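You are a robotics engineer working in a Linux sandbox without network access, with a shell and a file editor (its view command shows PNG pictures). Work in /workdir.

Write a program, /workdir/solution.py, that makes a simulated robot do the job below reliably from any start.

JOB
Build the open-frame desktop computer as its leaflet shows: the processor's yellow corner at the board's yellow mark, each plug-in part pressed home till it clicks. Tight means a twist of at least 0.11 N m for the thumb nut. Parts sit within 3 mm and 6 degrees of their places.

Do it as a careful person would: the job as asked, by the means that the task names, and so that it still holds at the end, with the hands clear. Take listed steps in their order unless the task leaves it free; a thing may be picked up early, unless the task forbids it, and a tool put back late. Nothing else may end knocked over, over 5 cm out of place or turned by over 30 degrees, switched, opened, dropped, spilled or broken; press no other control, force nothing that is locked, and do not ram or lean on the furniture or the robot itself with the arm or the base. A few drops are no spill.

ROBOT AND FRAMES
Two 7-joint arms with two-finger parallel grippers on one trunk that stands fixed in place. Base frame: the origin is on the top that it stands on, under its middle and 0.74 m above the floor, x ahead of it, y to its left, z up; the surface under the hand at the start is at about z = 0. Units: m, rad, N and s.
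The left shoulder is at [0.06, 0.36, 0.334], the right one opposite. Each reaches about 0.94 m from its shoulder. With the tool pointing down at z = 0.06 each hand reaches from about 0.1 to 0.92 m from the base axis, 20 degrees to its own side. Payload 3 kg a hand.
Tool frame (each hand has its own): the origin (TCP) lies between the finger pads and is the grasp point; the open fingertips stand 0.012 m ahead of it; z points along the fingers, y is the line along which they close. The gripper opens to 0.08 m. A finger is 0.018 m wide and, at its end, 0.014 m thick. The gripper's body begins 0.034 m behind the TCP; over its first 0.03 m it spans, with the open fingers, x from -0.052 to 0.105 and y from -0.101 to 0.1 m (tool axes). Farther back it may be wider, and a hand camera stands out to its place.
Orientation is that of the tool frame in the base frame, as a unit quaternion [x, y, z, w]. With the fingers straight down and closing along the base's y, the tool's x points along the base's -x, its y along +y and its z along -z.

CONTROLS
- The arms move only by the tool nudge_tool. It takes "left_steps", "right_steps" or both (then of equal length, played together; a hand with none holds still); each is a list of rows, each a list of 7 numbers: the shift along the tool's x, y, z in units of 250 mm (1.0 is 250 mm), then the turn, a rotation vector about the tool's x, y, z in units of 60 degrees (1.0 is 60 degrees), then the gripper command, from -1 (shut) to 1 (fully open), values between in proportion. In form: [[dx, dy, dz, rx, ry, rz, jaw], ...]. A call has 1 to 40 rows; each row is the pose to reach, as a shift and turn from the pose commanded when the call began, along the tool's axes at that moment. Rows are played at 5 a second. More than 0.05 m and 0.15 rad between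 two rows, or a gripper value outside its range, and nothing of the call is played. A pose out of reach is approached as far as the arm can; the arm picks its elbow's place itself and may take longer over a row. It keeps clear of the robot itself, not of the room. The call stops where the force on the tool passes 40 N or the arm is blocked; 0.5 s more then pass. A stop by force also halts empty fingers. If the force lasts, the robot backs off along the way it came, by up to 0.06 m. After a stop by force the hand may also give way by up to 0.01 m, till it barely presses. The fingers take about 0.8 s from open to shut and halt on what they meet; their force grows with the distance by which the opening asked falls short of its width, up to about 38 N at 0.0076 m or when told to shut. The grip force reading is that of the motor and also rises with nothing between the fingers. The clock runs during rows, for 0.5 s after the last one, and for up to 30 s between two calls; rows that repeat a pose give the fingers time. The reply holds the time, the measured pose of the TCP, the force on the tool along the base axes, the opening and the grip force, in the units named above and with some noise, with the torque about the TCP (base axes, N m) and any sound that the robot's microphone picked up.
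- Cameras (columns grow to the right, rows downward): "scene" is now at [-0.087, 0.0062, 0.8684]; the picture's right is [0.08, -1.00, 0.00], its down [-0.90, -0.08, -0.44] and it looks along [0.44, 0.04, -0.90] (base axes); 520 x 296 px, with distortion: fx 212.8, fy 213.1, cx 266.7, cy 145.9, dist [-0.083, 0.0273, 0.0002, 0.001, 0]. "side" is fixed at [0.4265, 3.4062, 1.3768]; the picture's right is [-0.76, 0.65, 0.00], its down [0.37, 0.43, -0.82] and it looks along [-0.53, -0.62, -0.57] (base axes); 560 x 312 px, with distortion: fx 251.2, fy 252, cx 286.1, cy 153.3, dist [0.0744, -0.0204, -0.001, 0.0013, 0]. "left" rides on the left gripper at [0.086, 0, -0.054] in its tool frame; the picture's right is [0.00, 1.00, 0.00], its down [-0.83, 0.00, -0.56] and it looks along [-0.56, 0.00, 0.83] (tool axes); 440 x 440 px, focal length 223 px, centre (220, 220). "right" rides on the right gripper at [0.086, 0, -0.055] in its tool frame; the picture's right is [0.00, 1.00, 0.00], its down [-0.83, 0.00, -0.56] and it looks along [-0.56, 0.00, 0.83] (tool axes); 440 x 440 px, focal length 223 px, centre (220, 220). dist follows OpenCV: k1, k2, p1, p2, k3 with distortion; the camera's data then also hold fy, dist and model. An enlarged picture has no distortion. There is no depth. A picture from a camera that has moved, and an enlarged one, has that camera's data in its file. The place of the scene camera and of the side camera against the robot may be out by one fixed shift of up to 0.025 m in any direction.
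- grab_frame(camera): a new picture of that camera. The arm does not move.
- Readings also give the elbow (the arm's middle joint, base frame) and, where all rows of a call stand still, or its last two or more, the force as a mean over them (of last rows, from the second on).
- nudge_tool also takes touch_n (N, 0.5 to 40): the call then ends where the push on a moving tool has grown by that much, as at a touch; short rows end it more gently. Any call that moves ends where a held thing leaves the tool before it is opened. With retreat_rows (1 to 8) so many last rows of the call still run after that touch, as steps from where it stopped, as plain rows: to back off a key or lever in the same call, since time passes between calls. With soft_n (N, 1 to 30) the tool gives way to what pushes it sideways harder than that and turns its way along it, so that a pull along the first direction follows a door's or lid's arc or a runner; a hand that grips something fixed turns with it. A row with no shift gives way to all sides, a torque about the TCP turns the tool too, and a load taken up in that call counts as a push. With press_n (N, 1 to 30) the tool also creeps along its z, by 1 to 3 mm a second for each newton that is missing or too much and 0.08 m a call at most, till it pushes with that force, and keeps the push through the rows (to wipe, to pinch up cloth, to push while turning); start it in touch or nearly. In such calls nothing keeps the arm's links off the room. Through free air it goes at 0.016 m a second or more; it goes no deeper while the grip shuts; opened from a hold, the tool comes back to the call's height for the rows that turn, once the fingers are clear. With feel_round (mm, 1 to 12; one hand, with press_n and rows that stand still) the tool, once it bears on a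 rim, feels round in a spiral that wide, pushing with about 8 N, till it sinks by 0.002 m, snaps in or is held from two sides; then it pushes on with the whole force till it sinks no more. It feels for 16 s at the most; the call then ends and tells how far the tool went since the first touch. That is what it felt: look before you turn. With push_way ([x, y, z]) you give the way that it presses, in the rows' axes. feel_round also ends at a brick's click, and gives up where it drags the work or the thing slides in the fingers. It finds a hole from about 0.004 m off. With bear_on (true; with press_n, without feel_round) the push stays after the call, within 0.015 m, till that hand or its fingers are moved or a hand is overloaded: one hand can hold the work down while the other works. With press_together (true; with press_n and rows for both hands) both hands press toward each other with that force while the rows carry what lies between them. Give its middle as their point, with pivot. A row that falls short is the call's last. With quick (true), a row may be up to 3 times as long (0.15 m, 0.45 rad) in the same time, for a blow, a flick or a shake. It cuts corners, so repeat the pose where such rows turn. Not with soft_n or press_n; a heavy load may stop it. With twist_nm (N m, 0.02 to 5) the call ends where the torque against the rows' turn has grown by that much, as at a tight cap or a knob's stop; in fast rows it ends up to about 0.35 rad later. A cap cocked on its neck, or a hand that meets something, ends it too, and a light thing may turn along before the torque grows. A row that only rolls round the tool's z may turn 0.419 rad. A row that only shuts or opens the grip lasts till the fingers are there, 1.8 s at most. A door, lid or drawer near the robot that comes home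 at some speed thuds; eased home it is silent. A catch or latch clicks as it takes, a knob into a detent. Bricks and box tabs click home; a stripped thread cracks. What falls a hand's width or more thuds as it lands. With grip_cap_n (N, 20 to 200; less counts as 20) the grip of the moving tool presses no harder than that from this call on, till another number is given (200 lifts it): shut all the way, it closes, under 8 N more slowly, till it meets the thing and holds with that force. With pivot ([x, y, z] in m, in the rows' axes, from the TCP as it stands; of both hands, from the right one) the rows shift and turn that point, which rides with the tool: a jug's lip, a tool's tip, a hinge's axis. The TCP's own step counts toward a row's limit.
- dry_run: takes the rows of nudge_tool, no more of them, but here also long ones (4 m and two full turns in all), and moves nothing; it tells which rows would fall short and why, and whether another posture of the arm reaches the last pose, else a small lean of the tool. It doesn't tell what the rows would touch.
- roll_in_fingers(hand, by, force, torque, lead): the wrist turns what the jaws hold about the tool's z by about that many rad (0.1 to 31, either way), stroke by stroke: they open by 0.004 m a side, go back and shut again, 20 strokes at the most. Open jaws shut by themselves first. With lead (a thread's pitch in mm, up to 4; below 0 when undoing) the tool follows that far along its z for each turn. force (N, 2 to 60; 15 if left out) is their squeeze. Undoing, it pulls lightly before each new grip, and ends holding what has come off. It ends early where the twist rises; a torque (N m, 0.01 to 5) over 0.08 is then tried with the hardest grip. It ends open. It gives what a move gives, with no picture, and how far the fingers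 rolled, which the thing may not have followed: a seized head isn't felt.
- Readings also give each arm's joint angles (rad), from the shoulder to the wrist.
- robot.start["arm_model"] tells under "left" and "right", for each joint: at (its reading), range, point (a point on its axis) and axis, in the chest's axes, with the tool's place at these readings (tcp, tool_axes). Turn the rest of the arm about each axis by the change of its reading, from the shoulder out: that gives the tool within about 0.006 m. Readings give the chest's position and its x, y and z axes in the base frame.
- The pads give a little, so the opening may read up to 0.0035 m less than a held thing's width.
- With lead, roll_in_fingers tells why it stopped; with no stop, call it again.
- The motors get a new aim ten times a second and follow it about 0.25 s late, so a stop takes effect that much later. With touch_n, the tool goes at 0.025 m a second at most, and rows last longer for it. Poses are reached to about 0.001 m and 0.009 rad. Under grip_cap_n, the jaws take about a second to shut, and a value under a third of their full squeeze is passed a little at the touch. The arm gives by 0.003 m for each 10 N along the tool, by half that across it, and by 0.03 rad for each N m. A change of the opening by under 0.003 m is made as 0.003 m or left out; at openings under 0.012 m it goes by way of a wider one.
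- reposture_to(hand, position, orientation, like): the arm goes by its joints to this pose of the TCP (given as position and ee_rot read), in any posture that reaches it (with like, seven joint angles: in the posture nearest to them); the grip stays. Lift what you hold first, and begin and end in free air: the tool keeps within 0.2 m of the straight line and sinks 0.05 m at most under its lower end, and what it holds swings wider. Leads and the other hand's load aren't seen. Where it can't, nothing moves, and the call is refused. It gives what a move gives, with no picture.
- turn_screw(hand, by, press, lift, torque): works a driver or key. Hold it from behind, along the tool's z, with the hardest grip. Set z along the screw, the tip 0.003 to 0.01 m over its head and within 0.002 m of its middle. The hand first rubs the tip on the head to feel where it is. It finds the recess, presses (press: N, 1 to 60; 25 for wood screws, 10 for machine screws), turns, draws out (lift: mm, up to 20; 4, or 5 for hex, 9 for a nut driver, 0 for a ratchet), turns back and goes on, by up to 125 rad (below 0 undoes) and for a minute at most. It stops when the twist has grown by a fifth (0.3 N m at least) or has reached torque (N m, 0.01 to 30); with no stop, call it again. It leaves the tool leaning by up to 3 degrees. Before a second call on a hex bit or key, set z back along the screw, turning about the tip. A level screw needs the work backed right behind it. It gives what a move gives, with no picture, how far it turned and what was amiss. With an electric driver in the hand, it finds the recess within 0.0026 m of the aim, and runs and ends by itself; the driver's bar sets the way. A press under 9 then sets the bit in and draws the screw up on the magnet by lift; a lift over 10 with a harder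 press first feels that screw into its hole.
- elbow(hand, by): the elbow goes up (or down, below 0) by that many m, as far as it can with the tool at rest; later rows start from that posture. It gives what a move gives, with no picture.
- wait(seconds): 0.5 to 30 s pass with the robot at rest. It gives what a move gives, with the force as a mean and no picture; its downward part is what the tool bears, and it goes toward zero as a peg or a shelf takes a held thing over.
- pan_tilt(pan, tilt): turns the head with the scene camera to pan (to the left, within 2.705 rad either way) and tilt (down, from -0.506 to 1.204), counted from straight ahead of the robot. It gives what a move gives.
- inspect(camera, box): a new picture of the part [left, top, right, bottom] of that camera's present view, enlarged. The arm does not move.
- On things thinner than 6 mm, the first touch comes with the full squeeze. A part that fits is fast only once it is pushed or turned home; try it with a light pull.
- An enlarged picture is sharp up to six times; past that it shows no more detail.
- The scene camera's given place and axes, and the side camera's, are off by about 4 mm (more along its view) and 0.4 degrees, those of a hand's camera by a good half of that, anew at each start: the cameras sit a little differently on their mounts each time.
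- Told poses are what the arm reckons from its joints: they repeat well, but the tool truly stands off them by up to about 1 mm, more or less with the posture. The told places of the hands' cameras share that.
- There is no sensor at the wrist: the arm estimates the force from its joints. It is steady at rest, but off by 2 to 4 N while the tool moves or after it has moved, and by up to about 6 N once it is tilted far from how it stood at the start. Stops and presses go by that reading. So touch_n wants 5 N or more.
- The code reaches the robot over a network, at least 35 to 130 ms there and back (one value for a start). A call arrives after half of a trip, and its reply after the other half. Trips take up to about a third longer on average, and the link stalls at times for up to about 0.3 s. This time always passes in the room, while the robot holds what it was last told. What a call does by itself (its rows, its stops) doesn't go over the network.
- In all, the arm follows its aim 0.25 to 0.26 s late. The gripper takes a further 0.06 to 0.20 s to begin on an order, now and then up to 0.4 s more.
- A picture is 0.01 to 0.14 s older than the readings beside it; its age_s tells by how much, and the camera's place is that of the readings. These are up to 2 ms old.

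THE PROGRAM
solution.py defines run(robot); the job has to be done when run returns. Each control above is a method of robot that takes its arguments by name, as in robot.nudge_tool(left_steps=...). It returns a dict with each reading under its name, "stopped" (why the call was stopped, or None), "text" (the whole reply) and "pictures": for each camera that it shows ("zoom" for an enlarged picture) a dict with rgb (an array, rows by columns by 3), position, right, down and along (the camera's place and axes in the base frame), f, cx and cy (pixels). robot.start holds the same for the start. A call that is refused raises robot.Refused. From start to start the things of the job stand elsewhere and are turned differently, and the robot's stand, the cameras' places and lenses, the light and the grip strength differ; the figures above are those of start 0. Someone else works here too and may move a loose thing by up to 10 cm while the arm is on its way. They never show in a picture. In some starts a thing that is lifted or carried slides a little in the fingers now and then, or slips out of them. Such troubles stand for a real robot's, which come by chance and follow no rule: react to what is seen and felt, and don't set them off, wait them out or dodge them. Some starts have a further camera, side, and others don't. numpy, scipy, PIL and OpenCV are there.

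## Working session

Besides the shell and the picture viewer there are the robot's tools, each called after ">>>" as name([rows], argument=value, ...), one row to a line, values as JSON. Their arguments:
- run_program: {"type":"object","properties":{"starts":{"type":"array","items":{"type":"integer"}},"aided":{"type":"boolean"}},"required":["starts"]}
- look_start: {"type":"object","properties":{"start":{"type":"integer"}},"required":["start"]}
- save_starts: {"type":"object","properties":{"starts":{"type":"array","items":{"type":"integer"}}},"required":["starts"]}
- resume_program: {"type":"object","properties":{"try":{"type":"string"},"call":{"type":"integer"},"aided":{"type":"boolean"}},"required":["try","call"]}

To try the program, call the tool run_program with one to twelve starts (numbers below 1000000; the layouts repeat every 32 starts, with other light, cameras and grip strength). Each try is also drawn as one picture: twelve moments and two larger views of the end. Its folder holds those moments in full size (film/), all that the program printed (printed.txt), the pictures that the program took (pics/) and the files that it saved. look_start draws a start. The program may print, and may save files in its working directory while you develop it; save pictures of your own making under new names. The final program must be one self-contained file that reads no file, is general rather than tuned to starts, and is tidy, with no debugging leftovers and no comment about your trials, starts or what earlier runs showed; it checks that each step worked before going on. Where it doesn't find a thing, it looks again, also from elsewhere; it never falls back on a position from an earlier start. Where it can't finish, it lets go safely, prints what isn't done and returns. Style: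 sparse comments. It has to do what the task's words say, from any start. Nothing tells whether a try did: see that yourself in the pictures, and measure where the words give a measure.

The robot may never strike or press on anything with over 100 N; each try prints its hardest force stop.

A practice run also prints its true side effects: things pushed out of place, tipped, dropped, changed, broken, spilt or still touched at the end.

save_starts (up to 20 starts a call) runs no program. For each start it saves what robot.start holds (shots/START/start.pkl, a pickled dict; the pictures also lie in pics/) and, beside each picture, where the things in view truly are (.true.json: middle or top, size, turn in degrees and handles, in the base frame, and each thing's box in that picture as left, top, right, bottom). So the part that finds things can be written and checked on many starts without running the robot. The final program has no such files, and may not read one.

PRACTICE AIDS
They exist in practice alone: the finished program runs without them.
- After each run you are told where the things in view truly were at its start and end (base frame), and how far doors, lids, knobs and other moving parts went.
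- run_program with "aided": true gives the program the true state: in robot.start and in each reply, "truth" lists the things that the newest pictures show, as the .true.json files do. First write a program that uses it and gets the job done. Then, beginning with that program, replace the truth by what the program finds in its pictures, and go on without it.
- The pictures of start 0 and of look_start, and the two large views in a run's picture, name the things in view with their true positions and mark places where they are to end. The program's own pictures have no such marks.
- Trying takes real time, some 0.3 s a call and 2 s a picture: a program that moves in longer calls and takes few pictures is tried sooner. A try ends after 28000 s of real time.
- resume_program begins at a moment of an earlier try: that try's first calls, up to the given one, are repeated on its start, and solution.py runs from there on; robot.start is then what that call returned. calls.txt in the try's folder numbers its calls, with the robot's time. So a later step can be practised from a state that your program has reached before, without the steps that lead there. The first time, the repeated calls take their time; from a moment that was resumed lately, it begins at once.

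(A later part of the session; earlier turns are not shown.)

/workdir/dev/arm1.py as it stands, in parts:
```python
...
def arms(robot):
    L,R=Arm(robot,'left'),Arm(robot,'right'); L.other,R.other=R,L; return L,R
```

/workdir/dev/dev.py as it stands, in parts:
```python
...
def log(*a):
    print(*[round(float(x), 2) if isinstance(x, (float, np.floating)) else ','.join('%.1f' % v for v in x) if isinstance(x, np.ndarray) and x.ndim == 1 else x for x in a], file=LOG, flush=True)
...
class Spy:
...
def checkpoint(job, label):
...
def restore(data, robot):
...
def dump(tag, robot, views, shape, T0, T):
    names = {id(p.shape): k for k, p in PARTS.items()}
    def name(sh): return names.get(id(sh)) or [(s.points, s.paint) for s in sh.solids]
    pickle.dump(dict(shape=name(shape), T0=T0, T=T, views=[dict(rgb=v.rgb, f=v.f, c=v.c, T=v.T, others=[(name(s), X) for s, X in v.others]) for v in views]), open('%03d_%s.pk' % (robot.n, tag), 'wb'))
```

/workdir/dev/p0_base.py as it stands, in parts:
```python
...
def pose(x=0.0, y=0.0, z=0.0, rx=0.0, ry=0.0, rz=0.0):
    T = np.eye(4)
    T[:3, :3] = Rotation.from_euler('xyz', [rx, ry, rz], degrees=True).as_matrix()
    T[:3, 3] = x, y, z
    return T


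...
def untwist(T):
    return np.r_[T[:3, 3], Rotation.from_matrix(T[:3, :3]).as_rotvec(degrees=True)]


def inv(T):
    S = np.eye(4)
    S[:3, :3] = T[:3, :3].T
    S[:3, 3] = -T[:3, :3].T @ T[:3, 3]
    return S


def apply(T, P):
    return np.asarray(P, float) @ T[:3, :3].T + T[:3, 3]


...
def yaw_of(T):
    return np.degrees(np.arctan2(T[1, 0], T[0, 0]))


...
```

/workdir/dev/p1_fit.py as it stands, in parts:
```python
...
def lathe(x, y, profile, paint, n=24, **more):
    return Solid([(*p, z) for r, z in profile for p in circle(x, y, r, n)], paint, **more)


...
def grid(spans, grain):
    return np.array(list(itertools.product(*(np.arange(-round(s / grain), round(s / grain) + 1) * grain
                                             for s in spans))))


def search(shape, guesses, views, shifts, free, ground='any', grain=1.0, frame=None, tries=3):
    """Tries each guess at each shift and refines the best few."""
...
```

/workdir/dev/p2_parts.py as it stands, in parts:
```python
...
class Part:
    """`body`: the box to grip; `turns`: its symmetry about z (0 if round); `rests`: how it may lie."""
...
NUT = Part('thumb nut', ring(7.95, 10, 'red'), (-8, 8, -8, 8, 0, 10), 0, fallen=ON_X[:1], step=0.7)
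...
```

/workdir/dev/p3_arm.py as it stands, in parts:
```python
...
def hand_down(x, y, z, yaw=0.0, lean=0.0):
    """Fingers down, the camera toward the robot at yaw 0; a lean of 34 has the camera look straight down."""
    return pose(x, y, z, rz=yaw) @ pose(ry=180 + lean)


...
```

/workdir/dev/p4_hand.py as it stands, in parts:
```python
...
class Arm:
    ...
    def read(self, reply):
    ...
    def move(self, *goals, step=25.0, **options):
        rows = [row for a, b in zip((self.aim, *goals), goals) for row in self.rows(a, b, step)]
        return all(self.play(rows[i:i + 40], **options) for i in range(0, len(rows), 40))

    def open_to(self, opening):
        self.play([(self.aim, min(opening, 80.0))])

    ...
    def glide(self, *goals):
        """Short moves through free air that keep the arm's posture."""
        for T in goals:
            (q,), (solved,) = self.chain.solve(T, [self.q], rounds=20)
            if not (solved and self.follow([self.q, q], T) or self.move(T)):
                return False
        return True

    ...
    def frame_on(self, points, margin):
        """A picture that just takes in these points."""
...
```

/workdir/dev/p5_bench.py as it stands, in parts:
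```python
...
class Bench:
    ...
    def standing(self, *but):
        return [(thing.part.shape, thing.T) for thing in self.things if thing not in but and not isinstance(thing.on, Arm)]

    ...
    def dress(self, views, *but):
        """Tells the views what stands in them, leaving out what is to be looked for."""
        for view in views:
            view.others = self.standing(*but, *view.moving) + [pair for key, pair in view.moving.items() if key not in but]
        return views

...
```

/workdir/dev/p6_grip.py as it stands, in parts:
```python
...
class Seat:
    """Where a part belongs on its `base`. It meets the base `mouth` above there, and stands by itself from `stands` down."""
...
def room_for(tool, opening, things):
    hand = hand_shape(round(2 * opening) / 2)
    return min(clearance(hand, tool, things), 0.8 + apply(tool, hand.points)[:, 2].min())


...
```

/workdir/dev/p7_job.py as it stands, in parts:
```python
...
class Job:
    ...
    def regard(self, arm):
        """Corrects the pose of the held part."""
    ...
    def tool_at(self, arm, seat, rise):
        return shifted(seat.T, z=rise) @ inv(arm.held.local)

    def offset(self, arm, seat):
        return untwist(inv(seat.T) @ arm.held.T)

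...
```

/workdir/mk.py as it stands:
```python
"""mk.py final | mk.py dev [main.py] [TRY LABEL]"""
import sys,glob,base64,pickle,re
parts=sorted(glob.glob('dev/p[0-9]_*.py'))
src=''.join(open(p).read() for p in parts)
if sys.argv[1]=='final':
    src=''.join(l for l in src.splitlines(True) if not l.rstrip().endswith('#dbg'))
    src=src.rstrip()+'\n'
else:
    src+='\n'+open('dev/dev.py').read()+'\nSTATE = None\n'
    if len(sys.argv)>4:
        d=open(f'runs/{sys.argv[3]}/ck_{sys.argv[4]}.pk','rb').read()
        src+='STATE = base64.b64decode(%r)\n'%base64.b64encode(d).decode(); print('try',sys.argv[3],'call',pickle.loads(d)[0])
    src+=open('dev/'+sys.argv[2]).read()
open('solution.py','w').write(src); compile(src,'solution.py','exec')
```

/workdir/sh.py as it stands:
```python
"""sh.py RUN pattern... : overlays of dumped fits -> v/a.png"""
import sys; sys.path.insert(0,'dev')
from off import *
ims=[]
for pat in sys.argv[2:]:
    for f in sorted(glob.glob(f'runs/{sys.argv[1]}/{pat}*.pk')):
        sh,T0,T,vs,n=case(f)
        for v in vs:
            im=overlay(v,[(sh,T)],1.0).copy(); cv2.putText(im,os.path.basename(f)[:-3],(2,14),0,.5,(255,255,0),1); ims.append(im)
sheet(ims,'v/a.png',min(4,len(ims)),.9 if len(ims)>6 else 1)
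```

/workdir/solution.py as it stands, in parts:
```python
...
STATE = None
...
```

View /workdir/v/a.png

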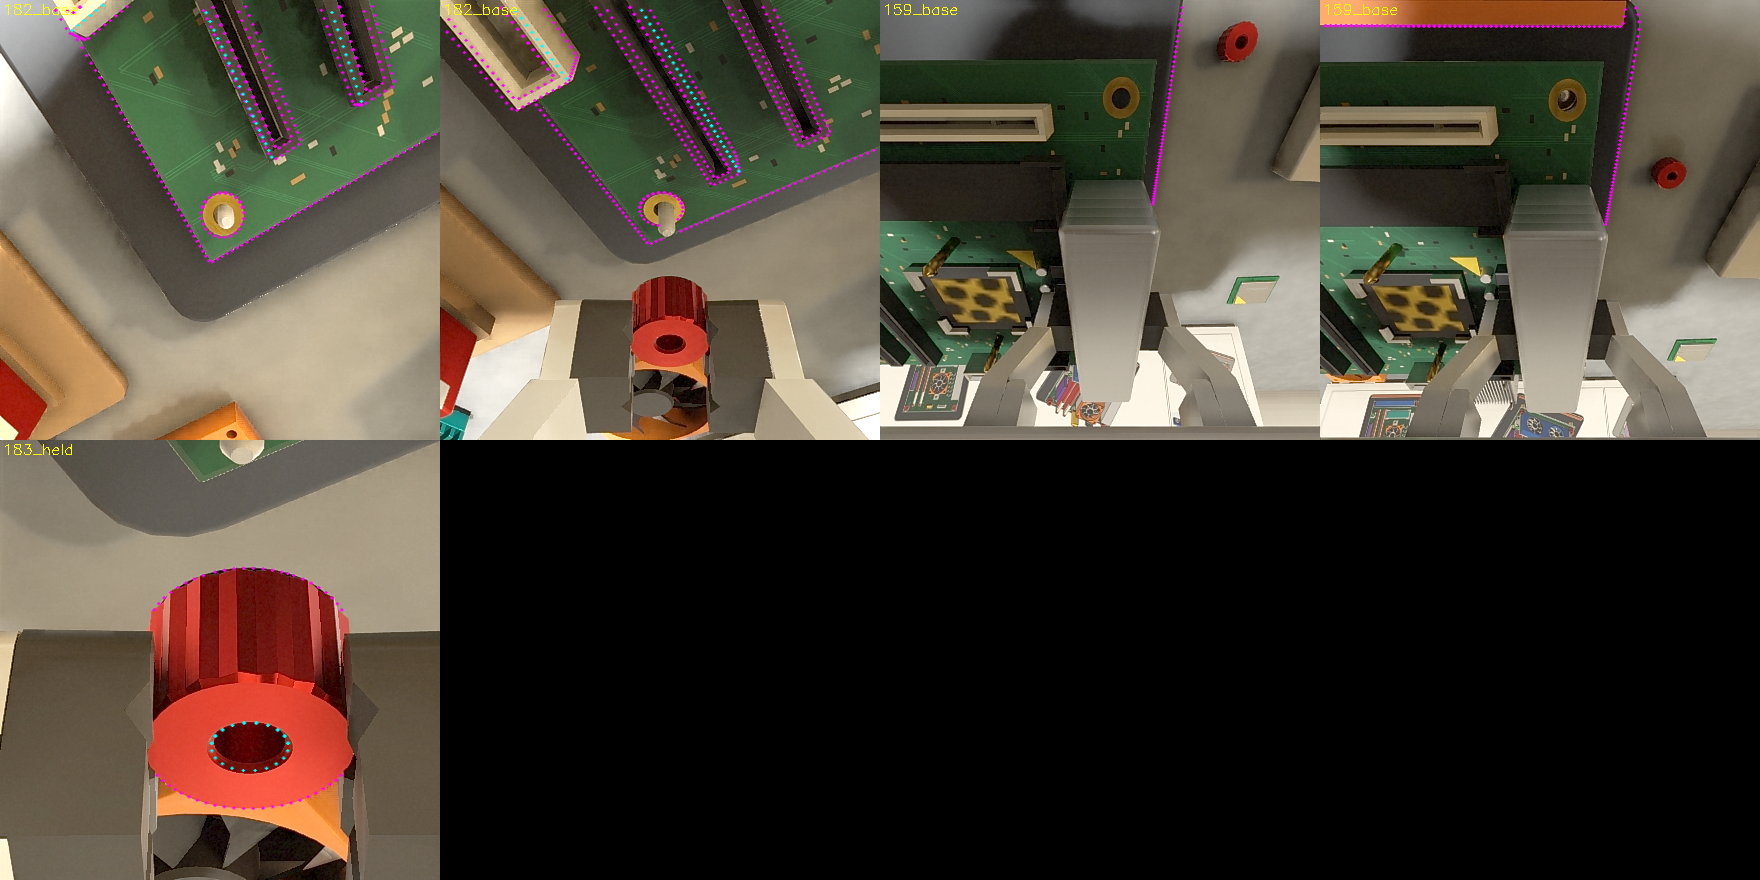

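```bash
cd /workdir && cat > dev/m2.py <<'E'
def run(robot):
    robot=Spy(robot)
    try:
        job=restore(STATE,robot); b=job.bench; A=b.arms[0]; t=A.held
        s=Seat(NUT,b.board,pose(76,76,0),9.2)
        log('q7',A.q[6],A.chain.limits[6])
        def see():
            v=b.dress([A.frame_on(t.points,10)],t)
            T=pose(*s.T[:2,3],t.T[2,3])@pose(rz=yaw_of(t.T))
            f=search(NUT.shape,[T],v,grid((0,0,6),.5),(.3,.3,2,.3,.3,0),'any',.5)
            log('nut seen',f.score,untwist(inv(s.T)@f.T)[:3],'tool z',A.T[2,3],'yaw',yaw_of(A.T)); dump('nut',robot,v,NUT.shape,T,f.T)
        see()
        for k in range(4):
            r=robot.roll_in_fingers(hand='left',by=6.283,lead=1.0,torque=0.15); A.read(r); A.aim=A.T
            log('t',r['t']); see()
    except Exception: log(traceback.format_exc()); print('EXC')
E
python3 mk.py dev m2.py 017_start0 nut
```

```text
try 017_start0 call 185
```

>>> resume_program(try="017_start0", call=185)

```text
start 0: the program ran to its end; ended at 257 s after 9 calls; force stops 0; side effects: none; picture: runs/018_start0/film.png
truly, at the start (base frame, m): open computer frame middle [0.363, 0.08, 0.019], turned -91.0 degrees; main board middle [0.346, 0.33, 0.036], turned -92.0 degrees; brass spacer middle [0.515, 0.217, 0.007], turned 65.0 degrees; brass spacer middle [0.544, 0.466, 0.007], turned 140.0 degrees; processor middle [0.53, 0.299, 0.002], turned 92.0 degrees; thumb nut middle [0.395, 0.43, 0.005], turned 117.0 degrees; thumb nut middle [0.587, 0.47, 0.005], turned 130.0 degrees; memory module middle [0.396, -0.092, 0.026], turned -90.0 degrees; memory module middle [0.396, -0.13, 0.026], turned -90.0 degrees; graphics card middle [0.158, -0.147, 0.01], turned 89.0 degrees; power module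 middle [0.421, -0.175, 0.029], turned -90.0 degrees; power button module middle [0.282, -0.291, 0.016], turned -79.0 degrees; drive module middle [0.516, -0.189, 0.007], turned -74.0 degrees; heat sink middle [0.541, 0.085, 0.02], turned -90.0 degrees; cooling fan middle [0.534, -0.063, 0.007], turned -91.0 degrees; computer leaflet middle [0.683, 0.09, 0.133], turned -90.0 degrees
truly, at the end (base frame, m): open computer frame middle [0.363, 0.08, 0.019], turned -92.0 degrees; main board middle [0.363, 0.079, 0.042], turned -92.0 degrees; brass spacer middle [0.44, 0.153, 0.019], turned 79.0 degrees; brass spacer middle [0.437, 0.002, 0.019], turned 139.0 degrees; processor middle [0.53, 0.299, 0.002], turned 92.0 degrees; thumb nut middle [0.443, -0.015, 0.017], turned -83.0 degrees; thumb nut middle [0.395, 0.43, 0.005], turned 117.0 degrees; thumb nut middle [0.587, 0.47, 0.005], turned 130.0 degrees; memory module middle [0.396, -0.092, 0.026], turned -90.0 degrees; memory module middle [0.396, -0.13, 0.026], turned -90.0 degrees; graphics card middle [0.158, -0.147, 0.01], turned 89.0 degrees; wireless card middle [0.434, -0.265, 0.025], turned -90.0 degrees; boot stick middle [0.386, -0.265, 0.03], turned -90.0 degrees; power module middle [0.421, -0.175, 0.029], turned -90.0 degrees; power button module middle [0.282, -0.291, 0.016], turned -79.0 degrees; drive module middle [0.516, -0.189, 0.007], turned -74.0 degrees
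```

```bash
cd /workdir && cut -c1-400 runs/018_start0/log.txt; ls runs/018_start0; cat runs/018_start0/calls.txt | tail -12;  python3 sh.py 018_start0 1 
```

```text
q7 0.22 -3.6,2.1
nut seen 0.83 0.5,-0.2,9.2 tool z 54.38 yaw 148.84
#187 roll_in_fingers {'by': 6.283, 'lead': 1.0, 'torque': 0.15} z 50.6 F 0.8,-1.5,0.2 Mz 0.04 w 0.0 fingers rolled: 4.189 | strokes: 2 | stopped: the grip shut on nothing
t 250.5
nut seen 0.24 0.0,-0.0,2.4 tool z 50.85 yaw 88.29
#189 roll_in_fingers {'by': 6.283, 'lead': 1.0, 'torque': 0.15} z 50.6 F 0.8,-1.4,0.2 Mz 0.04 w 0.0 fingers rolled: 0.0 | strokes: 0 | stopped: the jaws are shut, and hold nothing
t 252.7
nut seen 0.25 0.0,-0.0,2.4 tool z 50.85 yaw 88.29
#191 roll_in_fingers {'by': 6.283, 'lead': 1.0, 'torque': 0.15} z 50.6 F 0.7,-1.4,0.1 Mz 0.05 w 0.0 fingers rolled: 0.0 | strokes: 0 | stopped: the jaws are shut, and hold nothing
t 255.0
nut seen 0.25 0.0,-0.0,2.4 tool z 50.85 yaw 88.29
#193 roll_in_fingers {'by': 6.283, 'lead': 1.0, 'torque': 0.15} z 50.6 F 0.8,-1.4,0.1 Mz 0.04 w 0.0 fingers rolled: 0.0 | strokes: 0 | stopped: the jaws are shut, and hold nothing
t 257.1
nut seen 0.25 0.0,-0.0,2.4 tool z 50.85 yaw 88.29
186_nut.pk
188_nut.pk
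190_nut.pk
192_nut.pk
194_nut.pk
calls.txt
film
film.png
full.txt
log.txt
pics
printed.txt
solution.py
183 226.8 s inspect
184 228.1 s nudge_tool
185 229.2 s nudge_tool
186 229.3 s inspect
187 250.5 s roll_in_fingers
188 250.6 s inspect
189 252.7 s roll_in_fingers
190 252.9 s inspect
191 255.0 s roll_in_fingers
192 255.0 s inspect
193 257.1 s roll_in_fingers
194 257.2 s inspect
```

View /workdir/v/a.png

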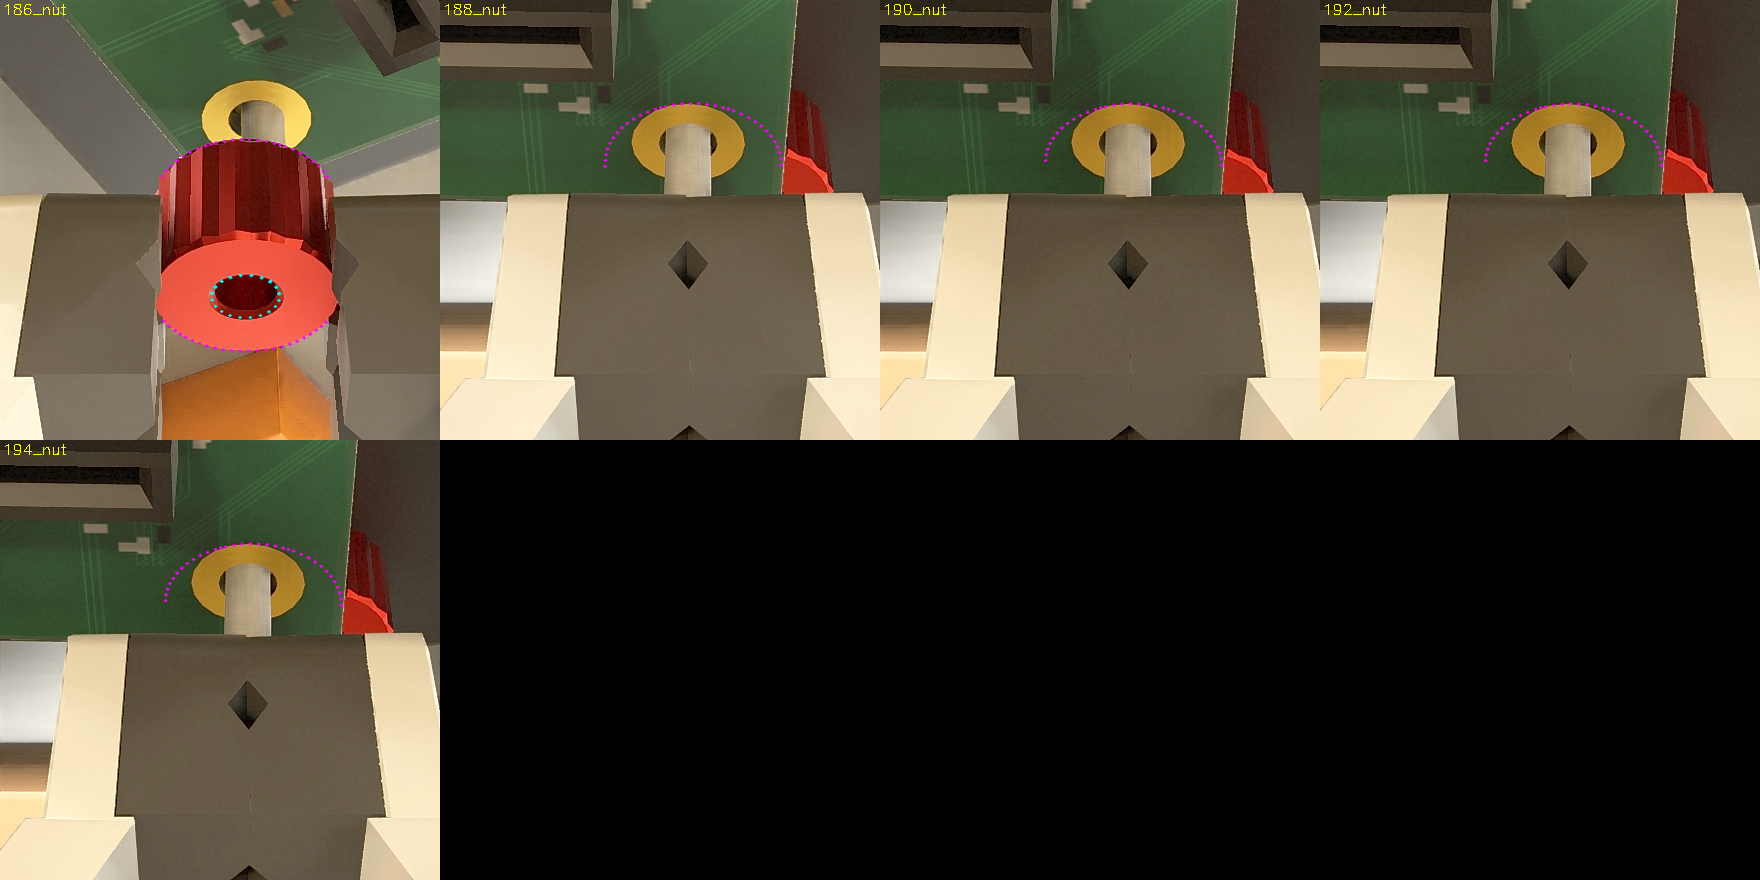

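```bash
cd /workdir && cat > dev/m2.py <<'E'
STUD = Part('stud', [lathe(0, 0, [(2.1, 0), (2.1, 7.7), (1.05, 9.2)], 'white', 24)], step=0.5)
def run(robot):
    robot=Spy(robot)
    try:
        job=restore(STATE,robot); b=job.bench; A=b.arms[0]; t=A.held
        s=Seat(NUT,b.board,pose(76,76,0),9.2); s.local=inv(b.board.T)@pose(*s.T[:3,3],rz=yaw_of(t.T))
        def see():
            v=b.dress([A.frame_on(t.points,10)],t)
            T=pose(*s.T[:2,3],t.T[2,3])@pose(rz=yaw_of(t.T))
            f=search(NUT.shape,[T],v,grid((0,0,6),.5),(.3,.3,2,.3,.3,0),'any',.5)
            log('nut seen',f.score,untwist(inv(s.T)@f.T)[:3],'tool z',A.T[2,3],'yaw',yaw_of(A.T)); dump('nut',robot,v,NUT.shape,T,f.T)
        for h in 30,22,15:
            A.glide(job.tool_at(A,s,h))
            v=b.dress([A.frame_on(apply(s.T,STUD.shape.points),8)],b.frame)
            f=search(STUD.shape,[s.T],v,grid((2,2,0),.25),(1,1,.01,0,0,0),'any',.25)
            log('stud',f.score,untwist(inv(s.T)@f.T)); dump('stud',robot,v,STUD.shape,s.T,f.T)
            job.regard(A)
        s.local=inv(b.board.T)@f.T
        A.glide(job.tool_at(A,s,30))
        A.move(job.tool_at(A,s,17),job.tool_at(A,s,11),step=8); log('offset',job.offset(A,s))
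        A.move(job.tool_at(A,s,0),touch_n=6,step=1); log('offset',job.offset(A,s)); see()
        for k in range(4):
            A.move(A.aim@pose(rz=25),press_n=5); log('offset',job.offset(A,s))
        see()
    except Exception: log(traceback.format_exc()); print('EXC')
E
python3 mk.py dev m2.py 017_start0 nut
```

```text
try 017_start0 call 185
```

>>> resume_program(try="017_start0", call=185)

```text
start 0: the program ran to its end; ended at 243 s after 18 calls; force stops 0; side effects: pc nut is still touched; picture: runs/019_start0/film.png
truly, at the start (base frame, m): open computer frame middle [0.363, 0.08, 0.019], turned -91.0 degrees; main board middle [0.346, 0.33, 0.036], turned -92.0 degrees; brass spacer middle [0.515, 0.217, 0.007], turned 65.0 degrees; brass spacer middle [0.544, 0.466, 0.007], turned 140.0 degrees; processor middle [0.53, 0.299, 0.002], turned 92.0 degrees; thumb nut middle [0.395, 0.43, 0.005], turned 117.0 degrees; thumb nut middle [0.587, 0.47, 0.005], turned 130.0 degrees; memory module middle [0.396, -0.092, 0.026], turned -90.0 degrees; memory module middle [0.396, -0.13, 0.026], turned -90.0 degrees; graphics card middle [0.158, -0.147, 0.01], turned 89.0 degrees; power module middle [0.421, -0.175, 0.029], turned -90.0 degrees; power button module middle [0.282, -0.291, 0.016], turned -79.0 degrees; drive module middle [0.516, -0.189, 0.007], turned -74.0 degrees; heat sink middle [0.541, 0.085, 0.02], turned -90.0 degrees; cooling fan middle [0.534, -0.063, 0.007], turned -91.0 degrees; computer leaflet middle [0.683, 0.09, 0.133], turned -90.0 degrees
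truly, at the end (base frame, m): open computer frame middle [0.363, 0.08, 0.019], turned -92.0 degrees; main board middle [0.363, 0.079, 0.042], turned -92.0 degrees; brass spacer middle [0.437, 0.001, 0.019], turned 139.0 degrees; processor middle [0.53, 0.299, 0.002], turned 92.0 degrees; thumb nut middle [0.436, 0.001, 0.038], turned -154.0 degrees; memory module middle [0.396, -0.092, 0.026], turned -90.0 degrees; memory module middle [0.396, -0.13, 0.026], turned -90.0 degrees; graphics card middle [0.158, -0.147, 0.01], turned 89.0 degrees; wireless card middle [0.434, -0.265, 0.025], turned -90.0 degrees; boot stick middle [0.386, -0.265, 0.03], turned -90.0 degrees; power module middle [0.421, -0.175, 0.029], turned -90.0 degrees; power button module middle [0.282, -0.291, 0.016], turned -79.0 degrees; drive module middle [0.516, -0.189, 0.007], turned -74.0 degrees; heat sink middle [0.541, 0.085, 0.02], turned -90.0 degrees; cooling fan middle [0.534, -0.063, 0.007], turned -91.0 degrees; processor block middle [0.531, 0.17, 0.007], turned -90.0 degrees
```

```bash
cd /workdir && cut -c1-400 runs/019_start0/log.txt; python3 sh.py 019_start0 "*stud" "*nut"
```

```text
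stud 0.82 -0.3,1.3,-0.0,-0.0,-0.0,-0.0
regard thumb nut 0.82 0.1,0.0,-0.0,0.1,-0.4,-0.0 0.82 0.1,0.0,0.0,0.3,-0.7,-0.0
stud 0.81 -0.6,1.3,-0.0,-0.0,-0.0,-0.0
regard thumb nut 0.81 -0.0,0.0,0.0,0.0,0.0,-0.0 0.81 0.0,0.0,-0.0,0.0,0.1,-0.0
stud 0.74 -0.0,1.3,-0.0,-0.0,-0.0,-0.0
regard thumb nut 0.82 0.0,-0.0,-0.0,0.1,-0.1,0.0 0.82 0.0,0.0,-0.0,0.2,-0.1,0.0
offset -0.5,-0.1,10.6,-0.1,0.1,0.0
#197 nudge_tool {'touch_n': 6} z 49.3 F 0.1,-0.3,0.2 Mz 0.08 w 14.1 stopped in row 9 (left hand): TOUCH (on line)
offset -0.4,-0.2,4.0,-0.2,0.2,0.0
nut seen 0.75 -0.3,-0.4,4.2 tool z 49.62 yaw 148.91
#199 nudge_tool {'press_n': 5} z 49.2 F -3.8,1.1,7.7 Mz 0.14 w 14.1 
offset -0.4,-0.3,3.9,-0.7,-0.1,-25.1
#200 nudge_tool {'press_n': 5} z 49.2 F -3.0,0.9,4.5 Mz 0.04 w 14.1 
offset -0.5,-0.6,3.9,-1.4,0.1,-50.1
#201 nudge_tool {'press_n': 5} z 49.5 F -2.8,0.3,2.9 Mz 0.12 w 14.1 
offset -0.7,-0.5,4.2,-2.3,0.2,-75.1
#202 nudge_tool {'press_n': 5} z 49.4 F -4.3,0.6,6.6 Mz 0.04 w 14.1 
offset -1.0,-0.5,4.1,-3.0,0.3,-100.2
nut seen 0.6 -0.9,-0.0,5.3 tool z 49.69 yaw 48.65
```

View /workdir/v/a.png

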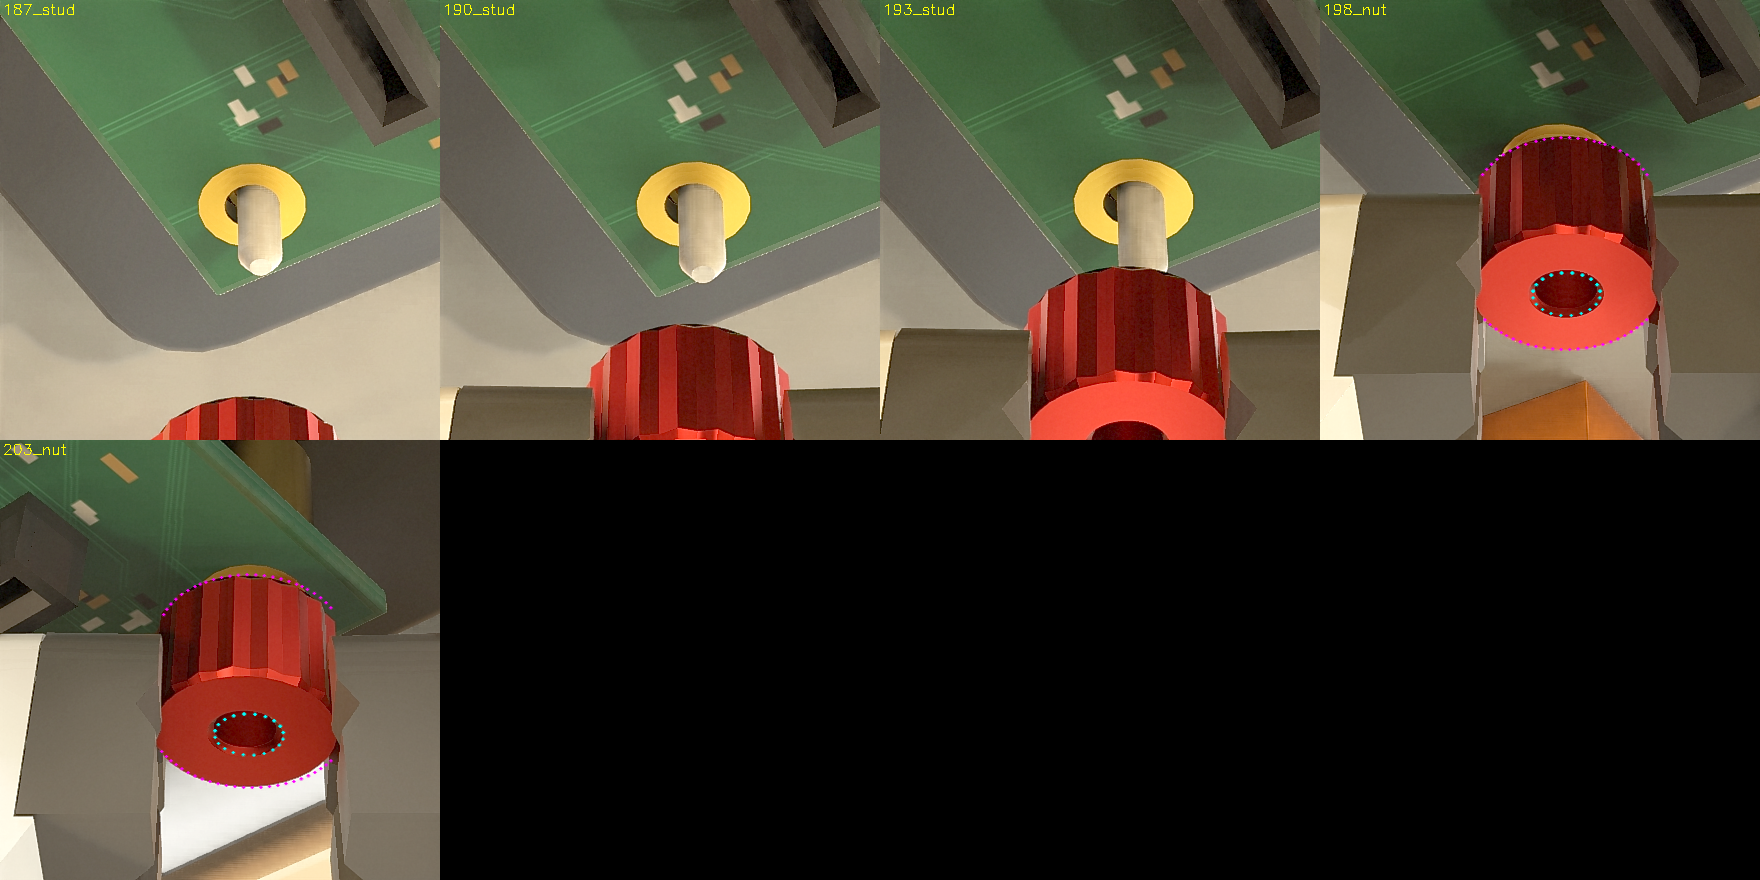

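```bash
cd /workdir && python3 - <<'E'
s=open('dev/m2.py').read()
a=s.index("        for k in range(4):\n            A.move(A.aim@pose(rz=25)"); b=s.index("    except")
s=s[:a]+'''        A.move(A.aim@pose(z=1)); log('pressed',job.offset(A,s),A.force)
        Z=A.aim
        def state(n): log(n,job.offset(A,s),'F',A.force,'Mz',A.moment[2],'w',A.width,'q7',A.q[6])
        for k in range(1,4):
            A.move(Z@pose(rz=30*k)); state('turn')
        see()
        for j in range(6):
            A.open_to(22); A.move(Z,Z@pose(rz=-90)); state('back'); see(); A.open_to(0); state('shut')
            for k in range(-2,4):
                ok=A.move(Z@pose(rz=30*k),twist_nm=0.2); 
                if k in(-2,3) or not ok: state('turn')
                if not ok: break
            if not ok: break
        see()
'''+s[b:]
s=s.replace("for h in 30,22,15:","for h in 22,:")
open('dev/m2.py','w').write(s)
E
python3 mk.py dev m2.py 017_start0 nut
```

```text
try 017_start0 call 185
```

>>> resume_program(try="017_start0", call=185)

```text
start 0: the program ran to its end; ended at 255 s after 20 calls; force stops 0; side effects: pc board is still touched; pc nut is still touched; picture: runs/020_start0/film.png
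truly, at the start (base frame, m): open computer frame middle [0.363, 0.08, 0.019], turned -91.0 degrees; main board middle [0.346, 0.33, 0.036], turned -92.0 degrees; brass spacer middle [0.515, 0.217, 0.007], turned 65.0 degrees; brass spacer middle [0.544, 0.466, 0.007], turned 140.0 degrees; processor middle [0.53, 0.299, 0.002], turned 92.0 degrees; thumb nut middle [0.395, 0.43, 0.005], turned 117.0 degrees; thumb nut middle [0.587, 0.47, 0.005], turned 130.0 degrees; memory module middle [0.396, -0.092, 0.026], turned -90.0 degrees; memory module middle [0.396, -0.13, 0.026], turned -90.0 degrees; graphics card middle [0.158, -0.147, 0.01], turned 89.0 degrees; power module middle [0.421, -0.175, 0.029], turned -90.0 degrees; power button module middle [0.282, -0.291, 0.016], turned -79.0 degrees; drive module middle [0.516, -0.189, 0.007], turned -74.0 degrees; heat sink middle [0.541, 0.085, 0.02], turned -90.0 degrees; cooling fan middle [0.534, -0.063, 0.007], turned -91.0 degrees; computer leaflet middle [0.683, 0.09, 0.133], turned -90.0 degrees
truly, at the end (base frame, m): open computer frame middle [0.363, 0.08, 0.019], turned -92.0 degrees; main board middle [0.363, 0.079, 0.042], turned -92.0 degrees; processor middle [0.53, 0.299, 0.002], turned 92.0 degrees; thumb nut middle [0.437, 0.002, 0.037], turned 152.0 degrees; memory module middle [0.396, -0.092, 0.026], turned -90.0 degrees; memory module middle [0.396, -0.13, 0.026], turned -90.0 degrees; graphics card middle [0.158, -0.147, 0.01], turned 89.0 degrees; wireless card middle [0.434, -0.265, 0.025], turned -90.0 degrees; boot stick middle [0.386, -0.265, 0.03], turned -90.0 degrees; power module middle [0.421, -0.175, 0.029], turned -90.0 degrees; power button module middle [0.282, -0.291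, 0.016], turned -79.0 degrees; drive module middle [0.516, -0.189, 0.007], turned -74.0 degrees; heat sink middle [0.541, 0.085, 0.02], turned -90.0 degrees; cooling fan middle [0.534, -0.063, 0.007], turned -91.0 degrees; processor block middle [0.531, 0.17, 0.007], turned -90.0 degrees; card holder middle [0.361, -0.18, 0.01], turned -90.0 degrees
```

```bash
cd /workdir && cut -c1-300 runs/020_start0/log.txt | grep -v "^#.*w [0-9.]* $"
```

```text
stud 0.81 -0.2,1.3,-0.0,-0.0,-0.0,-0.0
regard thumb nut 0.82 0.1,0.0,-0.0,0.1,-0.3,0.0 0.81 0.0,0.0,0.0,0.2,-0.4,0.0
offset -0.5,0.6,10.8,0.3,-0.1,-0.0
#191 nudge_tool {'touch_n': 6} z 49.4 F 0.6,-0.4,-0.1 Mz 0.03 w 14.1 stopped in row 9 (left hand): TOUCH (on line)
offset -0.5,0.3,4.1,0.3,-0.1,-0.0
nut seen 0.78 -0.1,-0.2,4.4 tool z 49.64 yaw 148.84
pressed -0.5,0.3,4.1,0.3,-0.1,-0.0 -0.2,0.3,2.5
turn -0.5,0.1,4.0,-0.7,0.2,-30.0 F 1.0,-0.6,3.8 Mz 0.12 w 14.1 q7 -0.21
turn -0.7,-0.1,4.0,-1.4,0.3,-60.0 F -0.4,0.2,3.1 Mz 0.12 w 14.1 q7 -0.65
turn -0.8,-0.2,3.9,-2.2,0.4,-89.9 F -4.1,0.7,3.9 Mz 0.1 w 14.1 q7 -1.1
nut seen 0.71 -0.8,-0.2,5.0 tool z 49.73 yaw 58.93
back -0.4,0.2,3.1,2.7,-0.1,90.0 F 0.5,0.4,-0.5 Mz 0.04 w 21.8 q7 1.59
nut seen 0.78 -1.0,0.2,4.4 tool z 48.35 yaw -121.18
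shut -0.8,0.4,2.9,2.7,-0.1,89.9 F -2.0,1.6,0.7 Mz -0.02 w 14.1 q7 1.59
turn -0.8,0.4,2.9,1.7,-0.3,60.0 F 0.1,-0.4,0.0 Mz 0.01 w 14.1 q7 1.15
#204 nudge_tool {'twist_nm': 0.2} z 48.2 F 0.8,-0.3,1.0 Mz 0.07 w 14.1 stopped in row 3 (left hand): the torque grew by the amount asked; the commanded pose is now the measured one
turn -0.8,0.2,2.9,0.6,-0.1,25.7 F 0.8,-0.3,1.0 Mz 0.07 w 14.1 q7 0.64
nut seen 0.8 -0.2,0.2,3.9 tool z 48.17 yaw 174.6
```

```bash
cd /workdir && python3 - <<'E'
s=open('dev/m2.py').read()
a=s.index("        A.move(A.aim@pose(z=1)); log('pressed'"); b=s.index("    except")
s=s[:a]+'''        yaw=yaw_of(A.aim)-180
        Z=hand_down(*s.T[:2,3],s.T[2,3]+16.5,yaw)
        things=b.standing(t)
        rooms=[(a,round(room_for(Z@pose(z=.5,rz=a),20,things),1)) for a in range(-90,91,10)]; log(rooms)
        ok=[a for a,r in rooms if r>.8]; lo=hi=0
        while lo-10 in ok: lo-=10
        while hi+10 in ok: hi+=10
        log(lo,hi)
        def state(n): log(n,'yaw %.1f'%untwist(inv(Z)@A.T)[5],'z %.1f'%A.T[2,3],'F',A.force,'Mz',A.moment[2],'w',A.width,'q',A.q)
        A.open_to(20); total=0
        for j in range(30):
            A.move(Z@pose(rz=lo,z=-.5)); m0=A.moment[2]; A.open_to(0); m1=A.moment[2]
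            ok=A.move(Z@pose(rz=hi,z=.5),twist_nm=0.25); total+=untwist(inv(Z)@A.T)[5]-lo; state('stroke %d total %d m0 %.2f %.2f'%(j,total,m0,m1))
            if not ok: break
            A.open_to(20)
            if j%2==0: see()
        see(); checkpoint(job,'tight')
        A.open_to(20); A.move(Z@pose(rz=lo,z=-.5)); A.open_to(0); state('regrip')
        for a in range(2,40,2):
            A.move(Z@pose(rz=lo+a)); state('creep')
        see()
'''+s[b:]
s=s.replace("            job.regard(A)\n","")
s=s.replace("        def see():","        t.local=pose(*t.local[:3,3],rx=180,rz=yaw_of(t.local))\n        def see():")
open('dev/m2.py','w').write(s)
E
python3 mk.py dev m2.py 017_start0 nut
```

```text
try 017_start0 call 185
```

>>> resume_program(try="017_start0", call=185)

```text
start 0: the program ran to its end; ended at 498 s after 151 calls; force stops 0; side effects: pc nut is still touched; picture: runs/021_start0/film.png
truly, at the start (base frame, m): open computer frame middle [0.363, 0.08, 0.019], turned -91.0 degrees; main board middle [0.346, 0.33, 0.036], turned -92.0 degrees; brass spacer middle [0.515, 0.217, 0.007], turned 65.0 degrees; brass spacer middle [0.544, 0.466, 0.007], turned 140.0 degrees; processor middle [0.53, 0.299, 0.002], turned 92.0 degrees; thumb nut middle [0.395, 0.43, 0.005], turned 117.0 degrees; thumb nut middle [0.587, 0.47, 0.005], turned 130.0 degrees; memory module middle [0.396, -0.092, 0.026], turned -90.0 degrees; memory module middle [0.396, -0.13, 0.026], turned -90.0 degrees; graphics card middle [0.158, -0.147, 0.01], turned 89.0 degrees; power module middle [0.421, -0.175, 0.029], turned -90.0 degrees; power button module middle [0.282, -0.291, 0.016], turned -79.0 degrees; drive module middle [0.516, -0.189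, 0.007], turned -74.0 degrees; heat sink middle [0.541, 0.085, 0.02], turned -90.0 degrees; cooling fan middle [0.534, -0.063, 0.007], turned -91.0 degrees; computer leaflet middle [0.683, 0.09, 0.133], turned -90.0 degrees
truly, at the end (base frame, m): open computer frame middle [0.363, 0.08, 0.019], turned -92.0 degrees; main board middle [0.363, 0.079, 0.042], turned -92.0 degrees; processor middle [0.53, 0.299, 0.002], turned 92.0 degrees; thumb nut middle [0.437, 0.002, 0.034], turned -29.0 degrees; memory module middle [0.396, -0.092, 0.026], turned -90.0 degrees; memory module middle [0.396, -0.13, 0.026], turned -90.0 degrees; graphics card middle [0.158, -0.147, 0.01], turned 89.0 degrees; wireless card middle [0.434, -0.265, 0.025], turned -90.0 degrees; boot stick middle [0.386, -0.265, 0.03], turned -90.0 degrees; power module middle [0.421, -0.175, 0.029], turned -90.0 degrees; power button module middle [0.282, -0.291, 0.016], turned -79.0 degrees; drive module middle [0.516, -0.189, 0.007], turned -74.0 degrees; heat sink middle [0.541, 0.085, 0.02], turned -90.0 degrees; cooling fan middle [0.534, -0.063, 0.007], turned -91.0 degrees; processor block middle [0.531, 0.17, 0.007], turned -90.0 degrees; card holder middle [0.361, -0.18, 0.01], turned -90.0 degrees
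```

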